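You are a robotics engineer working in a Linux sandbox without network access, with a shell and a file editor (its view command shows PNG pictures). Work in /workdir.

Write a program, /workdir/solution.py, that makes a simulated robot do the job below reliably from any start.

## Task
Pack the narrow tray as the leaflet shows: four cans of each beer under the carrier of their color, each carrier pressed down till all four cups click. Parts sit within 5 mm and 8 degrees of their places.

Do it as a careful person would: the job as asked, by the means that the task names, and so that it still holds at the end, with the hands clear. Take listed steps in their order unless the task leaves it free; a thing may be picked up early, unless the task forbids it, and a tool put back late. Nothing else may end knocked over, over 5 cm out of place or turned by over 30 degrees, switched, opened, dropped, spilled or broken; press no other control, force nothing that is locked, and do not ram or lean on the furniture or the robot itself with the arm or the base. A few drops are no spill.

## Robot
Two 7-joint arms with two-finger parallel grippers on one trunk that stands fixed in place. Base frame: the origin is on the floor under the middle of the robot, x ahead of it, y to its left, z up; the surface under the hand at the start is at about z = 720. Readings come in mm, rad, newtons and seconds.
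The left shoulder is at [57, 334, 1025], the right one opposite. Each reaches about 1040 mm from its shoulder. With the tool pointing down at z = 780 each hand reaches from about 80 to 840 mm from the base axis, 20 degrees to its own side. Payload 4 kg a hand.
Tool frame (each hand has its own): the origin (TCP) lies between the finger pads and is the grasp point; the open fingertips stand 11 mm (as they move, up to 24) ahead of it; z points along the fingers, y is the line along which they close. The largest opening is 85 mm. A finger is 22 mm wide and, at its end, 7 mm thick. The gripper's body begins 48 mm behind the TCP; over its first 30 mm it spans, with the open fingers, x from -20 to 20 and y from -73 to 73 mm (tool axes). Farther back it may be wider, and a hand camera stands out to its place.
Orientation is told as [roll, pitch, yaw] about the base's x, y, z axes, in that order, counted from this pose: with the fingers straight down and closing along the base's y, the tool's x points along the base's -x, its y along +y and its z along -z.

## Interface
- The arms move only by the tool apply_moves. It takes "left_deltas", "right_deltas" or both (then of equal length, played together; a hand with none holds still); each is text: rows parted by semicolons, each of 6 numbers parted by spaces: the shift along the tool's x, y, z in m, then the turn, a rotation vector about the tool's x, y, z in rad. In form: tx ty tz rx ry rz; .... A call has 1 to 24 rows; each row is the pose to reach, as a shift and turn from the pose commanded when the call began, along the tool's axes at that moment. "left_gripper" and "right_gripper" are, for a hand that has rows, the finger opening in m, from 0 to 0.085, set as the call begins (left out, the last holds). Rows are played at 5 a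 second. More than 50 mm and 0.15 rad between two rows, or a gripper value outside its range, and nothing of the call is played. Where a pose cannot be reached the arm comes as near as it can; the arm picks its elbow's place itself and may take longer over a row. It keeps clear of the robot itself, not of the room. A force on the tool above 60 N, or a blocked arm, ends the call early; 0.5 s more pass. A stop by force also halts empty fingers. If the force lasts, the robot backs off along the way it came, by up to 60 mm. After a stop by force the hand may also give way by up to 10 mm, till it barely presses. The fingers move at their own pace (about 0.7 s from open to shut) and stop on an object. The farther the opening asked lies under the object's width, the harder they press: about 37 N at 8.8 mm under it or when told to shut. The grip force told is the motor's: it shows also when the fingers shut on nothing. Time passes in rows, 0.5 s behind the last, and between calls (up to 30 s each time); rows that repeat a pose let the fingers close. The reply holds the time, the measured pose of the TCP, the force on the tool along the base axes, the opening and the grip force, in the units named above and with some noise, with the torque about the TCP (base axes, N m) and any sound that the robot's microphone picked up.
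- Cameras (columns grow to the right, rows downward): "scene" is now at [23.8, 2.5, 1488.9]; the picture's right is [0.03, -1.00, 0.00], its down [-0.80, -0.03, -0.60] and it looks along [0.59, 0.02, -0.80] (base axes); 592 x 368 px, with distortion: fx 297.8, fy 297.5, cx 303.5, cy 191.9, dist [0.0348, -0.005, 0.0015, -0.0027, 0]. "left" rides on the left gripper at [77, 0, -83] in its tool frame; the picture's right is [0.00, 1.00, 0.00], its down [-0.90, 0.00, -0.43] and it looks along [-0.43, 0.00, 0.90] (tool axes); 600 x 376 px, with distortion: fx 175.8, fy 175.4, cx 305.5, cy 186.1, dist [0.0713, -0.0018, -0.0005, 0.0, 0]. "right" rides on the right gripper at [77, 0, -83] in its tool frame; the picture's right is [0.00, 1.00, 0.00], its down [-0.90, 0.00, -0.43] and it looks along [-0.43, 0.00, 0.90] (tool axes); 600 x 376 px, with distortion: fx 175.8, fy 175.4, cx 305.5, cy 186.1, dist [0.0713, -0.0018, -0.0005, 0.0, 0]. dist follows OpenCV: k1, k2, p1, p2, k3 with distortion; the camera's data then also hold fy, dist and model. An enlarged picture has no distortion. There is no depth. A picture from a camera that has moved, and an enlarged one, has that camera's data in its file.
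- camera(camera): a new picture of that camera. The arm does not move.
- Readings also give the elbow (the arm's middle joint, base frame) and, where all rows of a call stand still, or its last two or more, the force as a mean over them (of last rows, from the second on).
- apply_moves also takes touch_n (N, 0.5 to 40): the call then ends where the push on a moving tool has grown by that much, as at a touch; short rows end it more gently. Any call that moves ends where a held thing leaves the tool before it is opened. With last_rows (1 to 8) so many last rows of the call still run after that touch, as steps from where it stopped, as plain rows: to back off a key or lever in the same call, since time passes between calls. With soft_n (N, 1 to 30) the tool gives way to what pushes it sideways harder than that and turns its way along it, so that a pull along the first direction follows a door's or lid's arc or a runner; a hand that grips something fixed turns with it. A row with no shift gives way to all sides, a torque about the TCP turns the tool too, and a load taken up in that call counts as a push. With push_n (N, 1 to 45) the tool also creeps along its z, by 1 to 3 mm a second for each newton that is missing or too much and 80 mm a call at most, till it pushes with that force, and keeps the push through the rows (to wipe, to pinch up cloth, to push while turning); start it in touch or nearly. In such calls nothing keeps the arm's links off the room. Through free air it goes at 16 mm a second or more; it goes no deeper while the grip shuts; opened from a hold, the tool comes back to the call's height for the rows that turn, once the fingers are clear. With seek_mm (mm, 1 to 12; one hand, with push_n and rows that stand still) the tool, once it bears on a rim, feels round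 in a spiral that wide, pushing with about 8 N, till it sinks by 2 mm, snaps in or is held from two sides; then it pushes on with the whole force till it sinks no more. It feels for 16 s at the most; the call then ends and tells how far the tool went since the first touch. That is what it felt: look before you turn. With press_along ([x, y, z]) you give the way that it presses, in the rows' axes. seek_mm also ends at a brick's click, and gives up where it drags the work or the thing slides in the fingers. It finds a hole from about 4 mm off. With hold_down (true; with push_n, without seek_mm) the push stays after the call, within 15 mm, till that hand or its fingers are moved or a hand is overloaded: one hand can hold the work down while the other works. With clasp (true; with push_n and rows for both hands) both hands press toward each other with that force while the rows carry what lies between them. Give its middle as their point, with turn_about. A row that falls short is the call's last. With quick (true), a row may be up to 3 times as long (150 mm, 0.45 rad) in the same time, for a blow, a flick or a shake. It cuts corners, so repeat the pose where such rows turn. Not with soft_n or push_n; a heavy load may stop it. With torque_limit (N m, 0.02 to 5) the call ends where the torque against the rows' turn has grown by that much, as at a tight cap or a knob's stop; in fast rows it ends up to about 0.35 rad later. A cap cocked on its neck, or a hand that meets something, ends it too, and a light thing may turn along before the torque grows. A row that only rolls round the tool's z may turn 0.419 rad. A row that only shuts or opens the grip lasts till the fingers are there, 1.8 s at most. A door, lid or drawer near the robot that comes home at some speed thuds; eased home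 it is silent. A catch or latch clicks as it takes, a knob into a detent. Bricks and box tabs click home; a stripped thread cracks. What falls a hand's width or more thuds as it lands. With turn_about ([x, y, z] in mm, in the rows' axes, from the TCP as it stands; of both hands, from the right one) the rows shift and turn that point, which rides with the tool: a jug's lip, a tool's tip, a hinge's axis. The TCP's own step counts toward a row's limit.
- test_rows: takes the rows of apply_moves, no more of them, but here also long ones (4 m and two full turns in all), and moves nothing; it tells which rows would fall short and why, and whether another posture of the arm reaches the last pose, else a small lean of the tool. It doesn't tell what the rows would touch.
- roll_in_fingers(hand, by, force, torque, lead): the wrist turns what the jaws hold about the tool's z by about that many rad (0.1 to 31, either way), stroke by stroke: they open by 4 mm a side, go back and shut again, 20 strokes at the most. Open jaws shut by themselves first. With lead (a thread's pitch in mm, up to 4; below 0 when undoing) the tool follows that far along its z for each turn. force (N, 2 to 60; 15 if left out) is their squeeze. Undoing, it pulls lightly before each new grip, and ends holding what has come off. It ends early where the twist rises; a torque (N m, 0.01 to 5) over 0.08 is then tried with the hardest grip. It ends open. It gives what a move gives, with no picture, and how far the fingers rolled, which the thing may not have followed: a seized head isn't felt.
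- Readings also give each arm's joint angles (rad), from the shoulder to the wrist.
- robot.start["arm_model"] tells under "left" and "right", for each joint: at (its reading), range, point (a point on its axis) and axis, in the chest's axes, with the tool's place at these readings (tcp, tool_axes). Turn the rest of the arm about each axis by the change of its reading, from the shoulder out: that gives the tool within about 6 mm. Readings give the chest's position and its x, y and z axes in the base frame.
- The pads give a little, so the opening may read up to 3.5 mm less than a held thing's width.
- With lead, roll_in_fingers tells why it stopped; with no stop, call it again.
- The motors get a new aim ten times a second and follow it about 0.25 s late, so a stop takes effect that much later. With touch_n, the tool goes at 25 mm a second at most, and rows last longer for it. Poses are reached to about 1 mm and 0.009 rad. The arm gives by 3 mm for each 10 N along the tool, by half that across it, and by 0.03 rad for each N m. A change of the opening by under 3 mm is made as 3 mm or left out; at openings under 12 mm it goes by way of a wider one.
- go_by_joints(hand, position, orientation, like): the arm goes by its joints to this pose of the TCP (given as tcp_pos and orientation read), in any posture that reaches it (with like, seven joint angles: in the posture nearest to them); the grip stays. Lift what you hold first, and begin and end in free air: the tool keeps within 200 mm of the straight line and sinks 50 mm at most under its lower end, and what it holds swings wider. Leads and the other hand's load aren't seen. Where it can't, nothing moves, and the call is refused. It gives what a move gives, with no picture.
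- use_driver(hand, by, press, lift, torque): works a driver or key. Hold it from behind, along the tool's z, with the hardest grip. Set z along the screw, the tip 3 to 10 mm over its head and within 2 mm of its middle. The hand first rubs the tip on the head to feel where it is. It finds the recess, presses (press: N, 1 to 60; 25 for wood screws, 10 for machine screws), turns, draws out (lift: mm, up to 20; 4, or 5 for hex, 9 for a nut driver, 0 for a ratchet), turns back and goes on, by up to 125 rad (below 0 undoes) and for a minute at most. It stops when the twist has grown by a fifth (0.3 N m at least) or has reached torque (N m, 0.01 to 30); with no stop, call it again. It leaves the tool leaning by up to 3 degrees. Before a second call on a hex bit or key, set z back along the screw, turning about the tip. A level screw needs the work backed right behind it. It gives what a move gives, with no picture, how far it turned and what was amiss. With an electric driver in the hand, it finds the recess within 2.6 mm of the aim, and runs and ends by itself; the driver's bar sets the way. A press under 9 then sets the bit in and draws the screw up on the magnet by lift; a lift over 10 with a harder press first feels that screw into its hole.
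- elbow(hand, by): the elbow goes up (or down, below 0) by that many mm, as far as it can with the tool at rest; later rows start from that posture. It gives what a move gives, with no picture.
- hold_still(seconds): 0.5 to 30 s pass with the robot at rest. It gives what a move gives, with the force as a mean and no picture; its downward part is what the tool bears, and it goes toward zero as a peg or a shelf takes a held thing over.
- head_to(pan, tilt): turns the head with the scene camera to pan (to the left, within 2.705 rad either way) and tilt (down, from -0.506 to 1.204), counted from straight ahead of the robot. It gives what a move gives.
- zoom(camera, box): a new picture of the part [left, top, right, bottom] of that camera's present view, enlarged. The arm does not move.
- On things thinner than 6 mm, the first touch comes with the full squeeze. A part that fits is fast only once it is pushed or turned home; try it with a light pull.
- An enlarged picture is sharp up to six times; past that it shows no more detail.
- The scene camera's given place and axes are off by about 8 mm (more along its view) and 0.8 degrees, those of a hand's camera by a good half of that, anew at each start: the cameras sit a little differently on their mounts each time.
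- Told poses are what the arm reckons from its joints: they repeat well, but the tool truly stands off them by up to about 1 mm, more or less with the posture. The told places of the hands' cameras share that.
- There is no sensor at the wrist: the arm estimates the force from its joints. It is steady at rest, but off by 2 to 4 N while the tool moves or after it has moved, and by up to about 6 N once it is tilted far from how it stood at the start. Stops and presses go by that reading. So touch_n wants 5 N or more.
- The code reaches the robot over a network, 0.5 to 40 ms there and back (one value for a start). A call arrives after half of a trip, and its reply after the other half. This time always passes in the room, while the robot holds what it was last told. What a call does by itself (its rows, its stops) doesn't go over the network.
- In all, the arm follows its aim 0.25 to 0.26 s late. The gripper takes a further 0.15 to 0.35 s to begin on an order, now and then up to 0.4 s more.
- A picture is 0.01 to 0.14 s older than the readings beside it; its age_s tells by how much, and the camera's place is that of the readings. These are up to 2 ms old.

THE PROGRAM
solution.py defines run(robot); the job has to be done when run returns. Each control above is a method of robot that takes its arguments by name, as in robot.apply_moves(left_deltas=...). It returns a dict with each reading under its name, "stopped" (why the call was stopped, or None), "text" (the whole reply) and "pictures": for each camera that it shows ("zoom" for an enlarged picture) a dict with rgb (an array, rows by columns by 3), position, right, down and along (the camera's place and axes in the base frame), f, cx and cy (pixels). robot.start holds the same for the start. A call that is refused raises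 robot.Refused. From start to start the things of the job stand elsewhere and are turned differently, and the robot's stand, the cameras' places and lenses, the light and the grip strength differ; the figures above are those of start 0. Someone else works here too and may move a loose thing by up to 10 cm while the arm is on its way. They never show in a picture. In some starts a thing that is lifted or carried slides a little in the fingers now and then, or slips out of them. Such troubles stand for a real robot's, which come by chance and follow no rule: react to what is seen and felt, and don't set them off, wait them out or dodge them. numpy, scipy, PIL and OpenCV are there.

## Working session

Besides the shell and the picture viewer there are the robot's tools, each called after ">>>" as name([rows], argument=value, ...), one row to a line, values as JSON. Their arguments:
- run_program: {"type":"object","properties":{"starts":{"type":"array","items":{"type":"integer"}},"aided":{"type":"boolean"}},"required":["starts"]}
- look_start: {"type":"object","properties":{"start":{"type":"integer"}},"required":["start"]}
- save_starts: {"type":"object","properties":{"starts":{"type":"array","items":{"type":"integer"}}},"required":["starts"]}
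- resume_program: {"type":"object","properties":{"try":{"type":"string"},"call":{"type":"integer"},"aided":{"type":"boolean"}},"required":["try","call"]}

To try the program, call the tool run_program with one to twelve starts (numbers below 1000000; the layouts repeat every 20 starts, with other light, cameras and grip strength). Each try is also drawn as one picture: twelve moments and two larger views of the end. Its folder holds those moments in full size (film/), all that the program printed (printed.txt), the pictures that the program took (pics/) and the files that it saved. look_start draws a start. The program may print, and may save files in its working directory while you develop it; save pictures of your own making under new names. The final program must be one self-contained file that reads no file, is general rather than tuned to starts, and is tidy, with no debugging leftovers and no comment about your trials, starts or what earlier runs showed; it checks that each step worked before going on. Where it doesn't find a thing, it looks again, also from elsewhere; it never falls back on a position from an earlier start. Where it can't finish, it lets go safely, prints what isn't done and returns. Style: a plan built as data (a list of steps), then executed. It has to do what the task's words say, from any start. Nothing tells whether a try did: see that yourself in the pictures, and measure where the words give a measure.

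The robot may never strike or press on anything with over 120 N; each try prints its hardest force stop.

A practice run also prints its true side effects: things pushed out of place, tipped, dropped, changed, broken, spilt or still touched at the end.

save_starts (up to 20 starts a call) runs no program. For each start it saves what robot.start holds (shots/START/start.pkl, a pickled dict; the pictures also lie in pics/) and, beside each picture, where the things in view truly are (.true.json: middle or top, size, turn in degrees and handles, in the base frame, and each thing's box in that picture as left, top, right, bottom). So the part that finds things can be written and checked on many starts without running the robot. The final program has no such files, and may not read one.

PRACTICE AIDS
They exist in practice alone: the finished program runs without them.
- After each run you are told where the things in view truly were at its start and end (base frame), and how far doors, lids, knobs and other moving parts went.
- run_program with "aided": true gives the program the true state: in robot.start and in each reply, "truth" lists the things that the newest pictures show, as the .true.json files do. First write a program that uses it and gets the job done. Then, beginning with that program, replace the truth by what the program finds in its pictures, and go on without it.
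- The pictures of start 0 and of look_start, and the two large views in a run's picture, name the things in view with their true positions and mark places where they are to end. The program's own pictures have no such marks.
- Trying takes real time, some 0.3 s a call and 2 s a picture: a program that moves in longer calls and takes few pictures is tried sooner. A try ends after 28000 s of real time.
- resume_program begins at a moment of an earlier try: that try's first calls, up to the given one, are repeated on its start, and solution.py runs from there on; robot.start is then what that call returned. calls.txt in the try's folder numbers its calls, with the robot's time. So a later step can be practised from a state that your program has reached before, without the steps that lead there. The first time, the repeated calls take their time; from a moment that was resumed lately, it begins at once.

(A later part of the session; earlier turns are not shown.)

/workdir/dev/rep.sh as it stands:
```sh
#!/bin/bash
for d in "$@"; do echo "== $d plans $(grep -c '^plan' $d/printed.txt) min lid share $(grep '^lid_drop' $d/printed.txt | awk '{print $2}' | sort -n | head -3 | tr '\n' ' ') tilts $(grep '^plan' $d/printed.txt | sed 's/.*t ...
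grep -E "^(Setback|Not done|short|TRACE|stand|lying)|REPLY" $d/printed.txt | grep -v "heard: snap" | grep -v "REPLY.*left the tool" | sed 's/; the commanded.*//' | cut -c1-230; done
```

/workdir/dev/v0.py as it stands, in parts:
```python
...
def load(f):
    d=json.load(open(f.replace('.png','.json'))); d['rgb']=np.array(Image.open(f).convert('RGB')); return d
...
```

```bash
cd /workdir/runs; /workdir/dev/rep.sh 057_*; grep -h " set " 057_*/printed.txt | sed 's/[][]/ /g' | awk '{print $2,$5}' | sort -k2 -n | sed -n '1,4p;$p' | tr '\n' ';'; echo; grep -h "over slot" 057_*/printed.txt | awk '{print $NF}' | sort -n | sed -n '1,3p;$p' | tr '\n' ' '; grep -h "over slot" 057_*/printed.txt | awk '$NF>2{print $NF}' | tr '\n' ' '
```

```text
== 057_start28 plans 12 min lid share 0.761 0.786 0.795  tilts 0 0 0 0 0 0 0 0 0 0 0 0 
short [ 3.6   1.1  -2.17] 4.345 [-0.   -0.01  0.  ] [-1.35  0.5  -1.44  1.47  0.5   1.61  2.89]
short [-0.3   1.5  -3.47] 3.793 [-0.    0.01 -0.01] [-1.4   0.5  -1.46  1.49  0.48  1.58  2.9 ]
== 057_start29 plans 12 min lid share 0.763 0.798 0.798  tilts 0 0 0 0 0 0 0 0 0 0 0 0 
short [-4.18 -0.2   0.47] 4.213 [ 0.01 -0.01  0.01] [ 0.84  0.97 -0.84  1.24  0.86  1.22  1.54]
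== 057_start31 plans 13 min lid share 0.629 0.639 0.712  tilts 0 0 8 0 0 0 0 0 8 0 8 0 0 
short [-2.72 -0.61  2.65] 3.848 [-0. -0. -0.] [ 0.77  1.06 -1.07  0.83  0.87  1.59  2.58]
Setback while trying to stand two cans of their beer in column 5 of the tray: the left hand was stopped: stopped in row 18 (left hand): the held thing left the tool
short [-3.75  1.48 -0.5 ] 4.057 [ 0.01  0.01 -0.01] [ 0.16  0.93 -1.02  0.93  0.76  1.59  2.24]
== 057_start32 plans 12 min lid share 0.658 0.702 0.739  tilts 0 0 0 0 0 0 0 0 0 0 0 0 
short [-2.06  1.28 -2.94] 3.813 [-0. -0.  0.] [ 0.43  0.74 -0.9   1.78  0.71  0.97  1.52]
short [ 6.37  0.68 -3.19] 7.158 [-0.01  0.   -0.01] [ 0.55  0.94 -1.01  1.49  0.84  1.19  1.43]
== 057_start33 plans 12 min lid share 0.772 0.802 0.802  tilts 0 0 0 0 0 0 0 0 0 0 0 0 
short [3.53 0.14 0.27] 3.543 [-0.01 -0.   -0.  ] [ 0.69  0.96 -0.89  1.31  0.74  1.22  1.52]
== 057_start34 plans 13 min lid share 0.686 0.735 0.757  tilts 0 0 0 0 0 0 0 0 14 8 -8 0 0 
short [ 65.89 -25.55   1.9 ] 70.699 [0.29 0.01 0.02] [-2.24 -0.88 -3.04  0.88 -0.04  1.13  3.06]
short [ 61.29 -24.35   2.4 ] 65.997 [ 0.27 -0.    0.02] [-2.23 -0.88 -3.04  0.89 -0.04  1.14  3.07]
short [ 55.89 -23.85   2.  ] 60.803 [0.27 0.01 0.03] [-2.22 -0.86 -3.04  0.92 -0.04  1.11  3.07]
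Setback while trying to stand two cans of their beer in column 5 of the tray: the left hand fell short of its aim
  REPLY t=410.3 heard: thud
short [264.73 -92.63   8.  ] 280.579 [-0.92  0.03 -0.01] [-2.27 -0.62 -2.29  1.59 -0.26  0.98  2.21]
short [-2.    0.3  -3.55] 4.085 [ 0.  0. -0.] [-1.37  0.71 -1.75  1.5   0.7   1.73  2.65]
== 057_start35 plans 12 min lid share 0.772 0.775 0.781  tilts 0 0 0 0 0 0 0 0 0 0 0 0 
== 057_start36 plans 12 min lid share 0.728 0.728 0.737  tilts 0 0 0 0 0 0 0 0 -14 0 0 0 
short [-0.1   1.3  -4.33] 4.521 [-0.   -0.   -0.01] [-1.38  0.49 -1.44  1.49  0.48  1.58  2.9 ]
== 057_start38 plans 12 min lid share 0.728 0.746 0.763  tilts 0 0 0 0 0 0 0 0 0 0 0 0 
short [-3.2  -0.4  -2.37] 4.002 [0.   0.   0.01] [-1.39  0.64 -1.66  1.49  0.63  1.68  2.73]
short [-4.8   1.    1.63] 5.167 [-0.01  0.   -0.  ] [-1.38  0.65 -1.7   1.49  0.65  1.71  2.69]
short [-3.21 -0.99 -1.31] 3.606 [ 0.   -0.01 -0.  ] [ 0.13  0.81 -1.03  1.2   0.67  1.48  2.09]
short [-1.34  1.12  4.04] 4.399 [ 0.   -0.01  0.  ] [ 0.7   0.94 -0.87  1.32  0.71  1.21  1.53]
== 057_start79 plans 12 min lid share 0.566 0.566 0.667  tilts 8 8 20 14 -20 0 -14 -8 -25 14 -8 0 
short [-2.9   2.3   0.76] 3.778 [-0.    0.01 -0.  ] [-1.4   0.5  -1.49  1.49  0.5   1.59  2.87]
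short [ 1.96 -2.26 -2.1 ] 3.658 [-0.01 -0.   -0.01] [-0.25  0.72 -0.98  1.96  1.08  0.76  2.05]
True 0.2;True 0.21;True 0.29;True 0.29;True 3.1;
-0.828 -0.753 -0.634 2.306 2.306 
```

View /workdir/runs/057_start79/film.png

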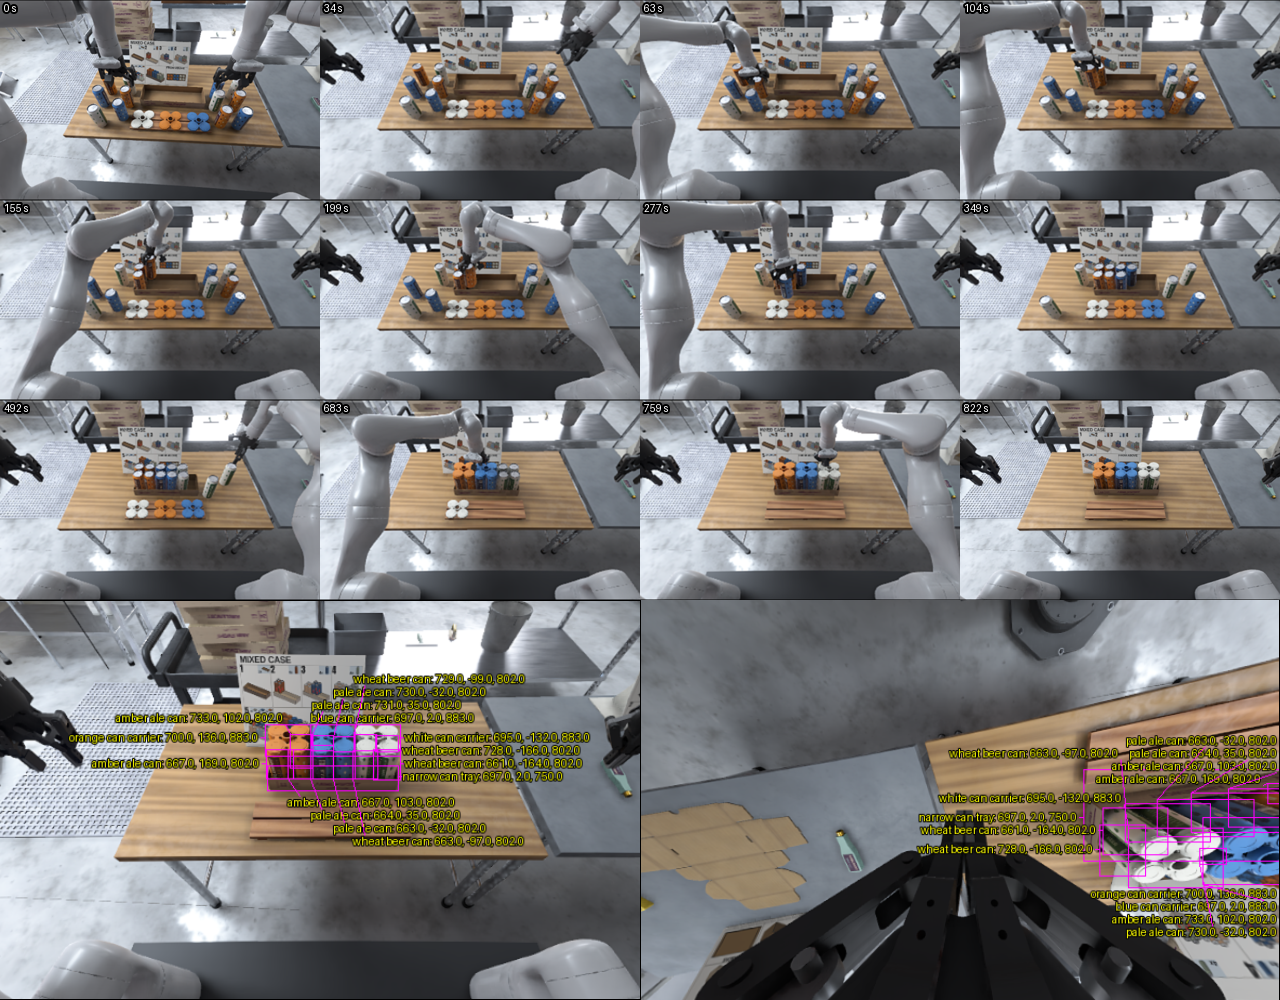

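```bash
cd /workdir/runs; grep -n -B14 -A22 "fell short" 057_start34/printed.txt | cut -c1-230; awk '$2>372 && $2<440' 057_start34/calls.txt | cut -c1-150 | head -70; python3 - <<'EOF'
import pickle,numpy as np
s=pickle.load(open('/workdir/shots/14/start.pkl','rb'))
m=s['arm_model']['left']; print(m['range'],m['at']); print(np.round(m['point']),np.round(m['axis'],2))
EOF
```

```text
92-lid_drop 0.811 -0.275
93- picked [-0.23  0.71  0.  ] -0.275 66.1 34.5
94-lid_drop 0.829 -0.325
95- over slot [-0.19  0.05] 0.736 slide -0.05
96- set True [-0.59 -0.45  1.06] [0.97 0.89] [ 2.4  0.1 -5.1]
97-survey tray [480.3  -89.63 778.65] 0.098 0.838
98-  packed 1.5[1.2 0.3] 1.5[1.8 0.1] 1.5[0.5 1.3] 1.4[1. 0.] -0.7[-0.5  1.1] -0.9[ 0.6 -0.2] -0.9[0.1 0.5] -0.7[-0.3 -0.8]
99-survey cans 12 w[282. 309.] w[521. 188.] w[ 464. -372.] w[ 576. -490.]
100-plan left white [281.51 309.48] [ 447.18 -190.23] cost 10.3 yaws 105 -60 tilt 14 rise 73 [-0.45  1.68 18.  ] t 288.1
101-lid_drop 0.735 0.702
102- picked [-0.19  0.13  0.  ] 0.702 65.2 34.7
103-short [ 65.89 -25.55   1.9 ] 70.699 [0.29 0.01 0.02] [-2.24 -0.88 -3.04  0.88 -0.04  1.13  3.06]
104-short [ 61.29 -24.35   2.4 ] 65.997 [ 0.27 -0.    0.02] [-2.23 -0.88 -3.04  0.89 -0.04  1.14  3.07]
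105-short [ 55.89 -23.85   2.  ] 60.803 [0.27 0.01 0.03] [-2.22 -0.86 -3.04  0.92 -0.04  1.11  3.07]
106:Setback while trying to stand two cans of their beer in column 5 of the tray: the left hand fell short of its aim
107-  REPLY t=410.3 heard: thud
108-short [264.73 -92.63   8.  ] 280.579 [-0.92  0.03 -0.01] [-2.27 -0.62 -2.29  1.59 -0.26  0.98  2.21]
109-survey tray [480.47 -89.71 778.65] 0.074 0.864
110-  packed 1.4[1.3 0.2] 1.4[1.9 0.1] 1.6[0.5 1.3] 1.4[ 1.2 -0. ] -0.7[-0.5  1.1] -0.8[ 0.7 -0.3] -0.9[0.2 0.5] -0.7[-0.2 -0.8]
111-survey cans 11 w[282. 306.] w[ 464. -372.] w[ 576. -490.]
112- fallen guess [  20.39    4.88 1486.99] [410.   220.   771.29] [-0.94  0.17  0.3 ] 0.419
113-  fallen fit (array([413.6 , 213.55, 752.16]), array([-0.97,  0.23,  0.  ]), np.float64(0.9311740890688259))
114-raise left 85.0 [166.69   0.     0.  ] [166.69  45.     0.  ] [464.83 201.43 845.35]
115- raised [0.   0.   4.25] 65.2 20.1
116-survey tray [480.42 -89.67 778.65] 0.089 0.855
117-  packed 1.5[1.9 0.1] 1.5[1.3 0.2] 1.5[0.5 1.3] 1.4[ 1.2 -0. ] -0.7[-0.5  1.1] -0.9[ 0.7 -0.2] -0.9[0.2 0.5] -0.7[-0.2 -0.8]
118-survey cans 12 w[282. 306.] w[ 464. -372.] w[ 576. -490.] w[467. 202.]
119-plan left white [466.74 202.27] [ 447.18 -190.23] cost 10.5 yaws -7 -60 tilt 8 rise 73 [ 0.98 -0.13 18.  ] t 473.2
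120-lid_drop 0.815 0.864
121- picked [-0.58 -0.08  0.  ] 0.864 66.1 35.0
122-lid_drop 0.686 0.439
123- over slot [-0.18 -0.05] 0.807 slide -0.425
124- set True [-1.28 -0.59  1.13] [1.67 0.52] [ 1.9  0.5 -2.3]
125-short [-2.    0.3  -3.55] 4.085 [ 0.  0. -0.] [-1.37  0.71 -1.75  1.5   0.7   1.73  2.65]
126-survey tray [480.32 -89.79 778.65] 0.096 0.799
127-  packed 1.5[1.2 0.2] 1.5[1.7 0. ] 1.5[0.4 1.2] 1.4[ 1.1 -0.1] -0.7[-0.6  1. ] -0.9[ 0.6 -0.3] -0.9[0.1 0.4] -0.7[-0.4 -0.9] 0.2[ 0.4 -0.9]
128-survey cans 12 w[282. 306.] w[ 464. -372.] w[ 576. -490.]
308 372.2 s apply_moves
309 372.2 s zoom
310 373.2 s apply_moves
311 375.3 s apply_moves
312 377.4 s apply_moves
313 377.5 s zoom
314 377.6 s zoom
315 383.1 s apply_moves
316 388.5 s apply_moves
317 393.2 s apply_moves
318 394.1 s apply_moves
319 395.3 s apply_moves
320 396.0 s apply_moves
321 397.1 s apply_moves
322 397.8 s apply_moves
323 399.0 s apply_moves
324 399.9 s apply_moves
325 405.4 s apply_moves
326 410.3 s apply_moves
327 411.4 s apply_moves
328 414.3 s apply_moves
329 418.1 s apply_moves
330 420.0 s apply_moves
331 421.5 s apply_moves
332 421.6 s test_rows
333 425.1 s apply_moves
334 425.1 s zoom
335 425.6 s zoom
336 425.7 s zoom
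337 425.8 s zoom
338 426.0 s zoom
339 426.3 s zoom
340 426.6 s zoom
341 426.8 s zoom
342 427.1 s zoom
343 427.5 s test_rows
344 429.8 s apply_moves
345 429.8 s zoom
346 429.9 s test_rows
347 432.0 s apply_moves
348 432.3 s test_rows
349 434.3 s apply_moves
350 434.3 s zoom
351 434.4 s test_rows
352 436.0 s apply_moves
353 436.3 s zoom
354 437.4 s test_rows
355 439.8 s apply_moves
356 439.8 s zoom
357 439.8 s test_rows
[[-3.05433, 3.05433], [-2.19911, 2.19911], [-3.05433, 3.05433], [0.03491, 2.53073], [-3.05433, 3.05433], [-2.04204, 2.04204], [-3.05433, 3.05433]] [0.06789, 0.54995, -0.50894, 1.39103, 0.26983, 1.26868, 2.54783]
[[  60.  330. -128.]
 [  60.  335.    0.]
 [ 170.  334.  179.]
 [ 277.  321.  360.]
 [ 439.  205.  300.]
 [ 523.  148.  269.]
 [ 523.  148.  101.]] [[ 0.    0.   -1.  ]
 [ 0.07  1.    0.  ]
 [ 0.52 -0.04  0.85]
 [ 0.47  0.84 -0.25]
 [ 0.79 -0.53 -0.3 ]
 [ 0.56  0.83 -0.  ]
 [ 0.   -0.   -1.  ]]
```

```bash
cd /workdir/dev; cat res.py e19.py; awk '$1>=296 && $1<=316' /workdir/runs/057_start34/calls.txt; grep -h "^swing" /workdir/runs/05[67]_*/printed.txt | cut -c1-120; grep -n "fell short" /workdir/runs/0[345]*/printed.txt | cut -c1-200
```

```text
def resumed(robot, start, run_dir):
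    import pickle, re
    first = pickle.load(open(f"/workdir/shots/{start}/start.pkl", "rb"))
    now = robot.start if "left_tcp_pos" in robot.start else robot.hold_still(seconds=0.5)
    robot.start = first
    place = Workplace(robot)
    lines = open(f"/workdir/runs/{run_dir}/printed.txt").read().split("\n")
    table, head, hands = eval([l for l in lines if l.startswith("CAL")][0][4:])
    place.table, place.head_mount = float(table), np.array(head)
    for hand, mount in zip(place.hands, hands):
        hand.mount, hand.reply = np.array(mount), now
        hand.aim = hand.measured_pose()
    place.head = View(robot.camera(camera="scene")["pictures"]["scene"])
    number = lambda l: list(map(float, re.findall(r"-?\d+\.?\d*", l)))
    n = number([l for l in lines if l.startswith("survey tray")][1])
    place.tray = Frame(np.array(n[:3]), math.radians(n[3]))
    n = number([l for l in lines if l.startswith("survey cans")][0])
    o = place.tray_outline()
    place.note_lids(place.cans, place.overlook(o), o.min(0)[:2] - 60, o.max(0)[:2] + 60)
    return place

def run(robot):
    place = resumed(robot, 19, "051_start19")
    place.calibrated = True
    place.beers = ["orange", "blue", "white"]
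    place.leaflet = level_solid([827.9, 109.5, 723.1], math.radians(-1.745))
    place.survey()
    print([h.reading("joint angles") for h in place.hands])
    for can in place.cans:
        if not place.in_tray(can.centre):
            for row in (0, 1):
                plans = plan_transfers(place, can, place.slot(4, row), place.lids(without=can))
                for plan in plans[:6]:
                    poses = [plan.pick.shifted(z=75), plan.pick, *plan.sketch(), plan.drop]
                    text = robot.test_rows(**plan.hand.deltas(plan.hand.rows(poses, 500, 1.2)))["text"]
                    debug(can.centre[:2], row, plan.hand.name, plan.cost, np.degrees([plan.pick.yaw, plan.drop.yaw, plan.pick.tilt]), np.array([plan.hand.slack(p) for p in poses]).round(), text)
296 355.7 s apply_moves
297 356.6 s apply_moves
298 358.3 s apply_moves
299 360.2 s apply_moves
300 361.9 s apply_moves
301 362.9 s apply_moves
302 362.9 s test_rows
303 365.4 s apply_moves
304 365.5 s zoom
305 365.9 s zoom
306 365.9 s zoom
307 368.8 s test_rows
308 372.2 s apply_moves
309 372.2 s zoom
310 373.2 s apply_moves
311 375.3 s apply_moves
312 377.4 s apply_moves
313 377.5 s zoom
314 377.6 s zoom
315 383.1 s apply_moves
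316 388.5 s apply_moves
swing right [ 531.1 -343.7 1044.6] [-2.5  -0.8  -1.61  1.33 -0.81  1.71  1.26]
swing left [ 508.9  330.9 1046.4] [-2.42 -0.71 -1.66  1.41 -0.71  1.63  1.22]
swing right [ 474.3 -304.5 1046. ] [-2.31 -0.53 -1.82  1.52 -0.51  1.48  1.1 ]
swing left [ 459.4  386.  1046.5] [-2.43 -0.65 -1.57  1.56 -0.65  1.58  1.26]
swing right [ 468.6 -264.2 1044.8] [-2.24 -0.48 -1.91  1.53 -0.46  1.45  1.05]
swing left [ 400.   499.6 1099.8] [ 0.28  0.2   0.94  1.53 -0.16  1.49 -2.69]
swing left [ 512.4  397.  1046.4] [-2.58 -0.79 -1.55  1.38 -0.8   1.71  1.28]
swing right [ 510.9 -268.  1045.6] [-2.3  -0.72 -1.67  1.39 -0.72  1.64  1.23]
swing left [ 523.   316.9 1047.2] [-2.42 -0.75 -1.64  1.36 -0.76  1.68  1.24]
swing right [ 502.  -356.5 1045.4] [-2.46 -0.7  -1.64  1.44 -0.7   1.62  1.23]
swing left [ 475.1  349.1 1047.6] [-2.4  -0.56 -1.76  1.52 -0.56  1.52  1.15]
swing right [ 477.2 -295.1 1045.8] [-2.29 -0.55 -1.8   1.51 -0.54  1.5   1.12]
swing left [ 466.   198.1 1047.6] [-2.08 -0.56 -1.81  1.49 -0.54  1.51  1.12]
swing right [ 481.8 -424.7 1045. ] [-2.6  -0.87 -1.38  1.47 -0.87  1.78  1.41]
swing left [ 399.9  500.  1099.3] [ 0.43  0.25  1.18  1.54 -0.24  1.5  -2.59]
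swing left [ 479.7  449.9 1046.7] [-2.66 -0.87 -1.39  1.45 -0.86  1.78  1.4 ]
swing right [ 489.2 -209.6 1044.7] [-2.18 -0.59 -1.86  1.43 -0.57  1.53  1.12]
swing left [ 498.8  300.9 1047.7] [-2.34 -0.63 -1.75  1.44 -0.62  1.57  1.17]
swing right [ 525.7 -350.5 1045.1] [-2.5  -0.8  -1.58  1.35 -0.81  1.71  1.27]
swing left [ 472.5  345.1 1046.4] [-2.38 -0.56 -1.75  1.53 -0.55  1.51  1.15]
swing right [ 445.5 -317.8 1045.3] [-2.24 -0.47 -1.75  1.62 -0.47  1.45  1.1 ]
/workdir/runs/049_start10/printed.txt:2:Setback while trying to stand two cans of their beer in column 2 of the tray: the right hand fell short of its aim
/workdir/runs/057_start34/printed.txt:106:Setback while trying to stand two cans of their beer in column 5 of the tray: the left hand fell short of its aim
```

```bash
cd /workdir/dev; ls; wc -l p*.py; cat p5_hand.py
```

```text
base.py
build.sh
dbg.py
e1.py
e10.py
e11.py
e12.py
e13.py
e14.py
e15.py
e16.py
e17.py
e18.py
e19.py
e2.py
e20.py
e3.py
e4.py
e6.py
e7.py
e8.py
e9.py
final.sh
lay.py
lib0.py
lint.py
m1.py
mount0.pkl
mount0_old.pkl
old
p0_head.py
p1_view.py
p2_lid.py
p3_tray.py
p4_a_solid.py
p4_b_leaflet.py
p4_carrier.py
p4_fallen.py
p5_hand.py
p6_cell.py
p7_routes.py
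p8_cans.py
p8_lying.py
p9_carriers.py
p9_plan.py
rep.sh
res.py
rig.py
sab.py
sab2.py
t1.py
t10.py
t11.py
t12.py
t13.py
t14.py
t15.py
t16.py
t17.py
t18.py
t19.py
t2.py
t20.py
t21.py
t22.py
t23.py
t24.py
t25.py
t26.py
t27.py
t28.py
t29.py
t3.py
t30.py
t31.py
t32.py
t33.py
t34.py
t35.py
t36.py
t37.py
t38.py
t39.py
t4.py
t40.py
t41.py
t42.py
t43.py
t44.py
t45.py
t46.py
t47.py
t48.py
t49.py
t5.py
t50.py
t51.py
t52.py
t53.py
t54.py
t55.py
t56.py
t57.py
t58.py
t59.py
t6.py
t60.py
t61.py
t62.py
t63.py
t64.py
t65.py
t66.py
t67.py
t68.py
t69.py
t7.py
t8.py
t9.py
v0.py
    81 p0_head.py
   187 p1_view.py
    83 p2_lid.py
    75 p3_tray.py
    74 p4_a_solid.py
    58 p4_b_leaflet.py
    51 p4_carrier.py
    81 p4_fallen.py
   247 p5_hand.py
   391 p6_cell.py
    68 p7_routes.py
   333 p8_cans.py
   134 p8_lying.py
   184 p9_carriers.py
    88 p9_plan.py
  2135 total

# ---------------------------------------------------------------- hands

TOOL_DOWN = np.diag([-1.0, 1.0, -1.0])


class Setback(Exception):
    """A step didn't go as planned; it is tried again from a fresh look."""


@functools.lru_cache(maxsize=4096)
def tool_axes(yaw, tilt, roll):
    return Rotation.from_euler("xyz", [roll, -tilt, yaw]).as_matrix() @ TOOL_DOWN


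@dataclass
class Pose:
    """A pose of the TCP; `tilt` leans the hand toward its camera, about the closing line."""
    place: np.ndarray
    yaw: float
    tilt: float = 0.0
    roll: float = 0.0

    @property
    def angles(self):
        return np.array([self.yaw, self.tilt, self.roll])

    @property
    def axes(self):
        return tool_axes(self.yaw, self.tilt, self.roll)

    def shifted(self, x=0.0, y=0.0, z=0.0):
        return replace(self, place=self.place + [x, y, z])

    def at(self, z):
        return replace(self, place=lifted(self.place, z))


def fingertip(opening):
    """How far the fingertips stand ahead of the TCP."""
    return math.sqrt(57.15 ** 2 - (opening / 2 - 5.9) ** 2) - 33.0


def gripper_boxes(opening):
    """Pads, their backs, knuckles and links as (low corner, high corner) in the tool's axes."""
    tip, half = fingertip(opening), opening / 2
    finger = np.array([[[-11, half, tip - 38], [11, half + 7.5, tip]],
                       [[-8, half + 7, tip - 38], [8, half + 14.5, tip - 6]],
                       [[-19.5, half + 1, tip - 50], [19.5, half + 16, tip - 37]],
                       [[-14, half + 14, tip - 100], [14, half + 34, tip - 43]],
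                       [[-19.5, 0, -85], [19.5, half + 8, min(-48, tip - 50)]]])
    return np.concatenate([finger, np.sort(finger * [1, -1, 1], 1)])


def gripper_outline(opening):
    """Points on the lower edges of the fingers, the camera, the gripper's base and the wrist."""
    boxes = np.r_[gripper_boxes(opening), [[[67, -16, -115], [98, 16, -83]], [[-38, -38, -150], [38, 38, -85]],
                                           [[-44, -44, -215], [90, 44, -155]]]]
    shares = np.stack(np.meshgrid([0, 0.5, 1], [0, 0.5, 1], [0.5, 1]), -1).reshape(-1, 3)
    return (boxes[:, :1] + shares * (boxes[:, 1:] - boxes[:, :1])).reshape(-1, 3)


def zoom_box(view, points, least=100):
    """The part of the view that holds the points, as a box for an enlarged picture."""
    pixels = view.project(np.reshape(points, (-1, 3)))
    pixels = np.clip(pixels[pixels[:, 0] > -9e3] if (pixels[:, 0] > -9e3).any() else pixels, 0, view.size)
    shape = view.size / view.size[0]
    half = min(max(least, *(np.ptp(pixels, axis=0) / shape)), view.size[0]) * shape / 2
    middle = np.clip((pixels.min(0) + pixels.max(0)) / 2, half, view.size - half)
    return [int(value) for value in (*(middle - half), *(middle + half))]


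def around(points, reach):
    return np.reshape(points, (-1, 1, 3)) + lifted(unit(np.arange(8) * math.pi / 4) * reach, 0.0)


class Hand:
    def __init__(self, robot, name):
        self.robot, self.name, self.side = robot, name, 1 if name == "left" else -1
        self.reply, self.load, self.trail, self.clicks = robot.start, None, [], 0
        self.aim = self.measured_pose()
        joints = robot.start["arm_model"][name]
        shoulder, elbow, wrist = np.array(joints["point"])[[1, 3, 5]]
        self.shoulder = shoulder + robot.start["chest position"]
        self.span, self.length = norm(elbow - shoulder) + norm(wrist - elbow), norm(joints["tcp"] - wrist)
        self.mount, self.bias = np.zeros(6), np.zeros(2)
        self.lens = View(robot.start["pictures"][name])
        place, axes = self.measured()
        self.lens_on_tool = (self.lens.place - place) @ axes, axes.T @ self.lens.axes

    def reading(self, what):
        return np.array(self.reply[f"{self.name}_{what}"], float)

    def own_yaw(self, yaw):
        """A yaw as this arm's wrist gets to it."""
        return wrapped(yaw - self.side * 1.4) + self.side * 1.4

    def measured_pose(self):
        roll, pitch, yaw = self.reading("orientation")
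        return Pose(self.reading("tcp_pos"), self.own_yaw(yaw), -pitch, roll)

    def measured(self):
        here = self.measured_pose()
        return here.place, here.axes

    def to_base(self, point):
        place, axes = self.measured()
        return place + axes @ point

    def to_tool(self, point):
        place, axes = self.measured()
        return (point - place) @ axes

    def heading(self, place):
        return bearing(place - self.shoulder)

    def twist(self, pose):
        """How far a pose turns the wrist from the arm's heading; its stop lies a little below zero."""
        return self.side * (pose.yaw - self.heading(pose.place))

    def slack(self, pose):
        """How far, in mm, a pose lies within the arm's easy range."""
        stretch, twist = norm(pose.place - self.length * pose.axes[:, 2] - self.shoulder), self.twist(pose)
        return min(self.span - 12 - stretch, stretch - 262, 200 * (twist + 0.45), 200 * (3.6 - twist))

    def rows(self, poses, step, turn):
        rows = []
        for a, b in zip([self.aim, *poses], poses):
            count = max(1, math.ceil(max(norm(b.place - a.place) / step, norm(b.angles - a.angles) / turn)))
            rows += [Pose(a.place + (b.place - a.place) * k, *a.angles + (b.angles - a.angles) * k)
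                     for k in np.arange(1, count + 1) / count]
        return rows

    def deltas(self, rows):
        axes = self.aim.axes
        steps = [np.r_[(row.place - self.aim.place) @ axes / 1000, Rotation.from_matrix(axes.T @ row.axes).as_rotvec()]
                 for row in rows]
        return {f"{self.name}_deltas": "; ".join(" ".join(f"{value:.6f}" for value in step) for step in steps)}

    def reaches(self, *poses):
        return "fall short" not in self.robot.test_rows(**self.deltas(self.rows(poses, 500, 1.2)))["text"]

    def play(self, rows, opening=None, **options):
        """Plays the rows; gives the reason if they were stopped."""
        if opening is not None:
            options[f"{self.name}_gripper"] = opening / 1000
        self.reply = self.robot.apply_moves(**self.deltas(rows), **options)
        self.clicks += str(self.reply.get("heard")).count("snap")
        debug_reply(self.reply)
        stopped, start, end, here = self.reply["stopped"], self.aim, rows[-1], self.measured_pose()
        self.aim = here if stopped else end
        if stopped and "lies on the row's line" in stopped:
            way = (end.place - start.place) / max(norm(end.place - start.place), 1e-6)
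            self.aim = replace(end, place=start.place + way * ((here.place - start.place) @ way))
        return stopped

    def miss(self):
        """How far the tool is from its aim, a turn counted by what it does 100 mm away."""
        here = self.measured_pose()
        return max(norm(self.aim.place - here.place), 100 * norm(self.aim.angles - here.angles))

    def glide(self, rows, opening=None):
        for first in range(0, len(rows), 24):
            stopped = self.play(rows[first:first + 24], opening)
            if stopped:
                raise Setback(f"the {self.name} hand was stopped: {stopped}")

    def move(self, *poses, opening=None, step=40.0):
        """Moves through free air, and reckons on from where the tool then stands."""
        for way in (poses, poses[-1:], poses[-1:]):
            self.glide(self.rows(way, step, 0.13) + [poses[-1]], opening)
            if self.miss() < 3.5:
                self.aim = replace(self.aim, place=self.reading("tcp_pos"))
                return
            debug("short", self.reading("tcp_pos") - poses[-1].place, self.miss(), self.measured_pose().angles - self.aim.angles, self.reading("joint angles"))
            self.glide([self.aim] * 3)
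            self.aim = self.measured_pose()
        raise Setback(f"the {self.name} hand fell short of its aim")

    def swing_to(self, pose, joints):
        """Goes to a pose by the joints, in the posture nearest to the given one."""
        self.reply = self.robot.go_by_joints(hand=self.name, position=pose.place.tolist(),
                                             orientation=[0.0, -pose.tilt, pose.yaw], like=joints)
        self.aim = pose
        if self.reply["stopped"] or norm(self.reading("tcp_pos") - pose.place) > 5:
            self.aim = self.measured_pose()
            raise Setback(f"the {self.name} arm didn't get to its rest")

    def feel(self, pose, force, step=10.0):
        """Moves slowly toward a pose; tells whether something was touched on the way."""
        rows = self.rows([pose], step, 0.1)
        for first in range(0, len(rows), 24):
            stopped = self.play(rows[first:first + 24], touch_n=force)
            if stopped and "as much as was asked" not in stopped:
                raise Setback(f"the {self.name} hand was stopped: {stopped}")
            if stopped:
                return True
        return False

    def grip(self, opening):
        self.play([self.aim] * 5, opening)

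    def take(self, load, opening, width):
        """Closes the fingers on a thing of known width; the trail that it is carried along begins here."""
        self.load, self.trail = load, [self.aim]
        self.grip(opening)
        if not self.holds(width):
            raise Setback(f"the {self.name} fingers didn't close on what they were to take")

    def holds(self, width):
        return abs(self.reading("grip_width") - width) < 3.5

    def carry(self, poses, step):
        """Lifts the load straight up to the height of the poses and takes it along them."""
        self.trail += [self.aim.at(poses[0].place[2])] * 2 + poses
        self.move(*self.trail[1:], step=step)

    def put_back(self):
        """Takes the load back along its trail and lets it down where it was taken."""
        home, *way = self.trail
        if way and norm((self.aim.place - home.place)[:2]) > 3:
            last = np.argmin([norm((pose.place - self.aim.place)[:2]) for pose in way])
            self.move(self.aim.at(way[last].place[2]), *way[last::-1], step=26.0)
        self.feel(home.shifted(z=-3), 6.0)

    def centre(self, point, xy, within=0.35):
        """Brings a point that rides with the tool over a place on the table."""
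        for _ in range(3):
            miss = xy[:2] - self.to_base(point)[:2]
            if norm(miss) < within:
                break
            self.move(self.aim.shifted(*miss), step=10.0)

    def lens_at(self, place, axes):
        """The hand's camera as it stands when the tool has this place and these axes."""
        self.lens.told_place, self.lens.told_axes = place + axes @ self.lens_on_tool[0], axes @ self.lens_on_tool[1]
        self.lens.remount(self.mount)
        return self.lens

    def look(self, points):
        """A picture from the hand's camera, enlarged to the points."""
        place, axes = self.measured()
        box = zoom_box(self.lens_at(place, axes), points)
        view = View(self.robot.zoom(camera=self.name, box=box)["pictures"]["zoom"], self.mount)
        view.gripper = place, axes, gripper_boxes(float(self.reading("grip_width")))
        return view
```

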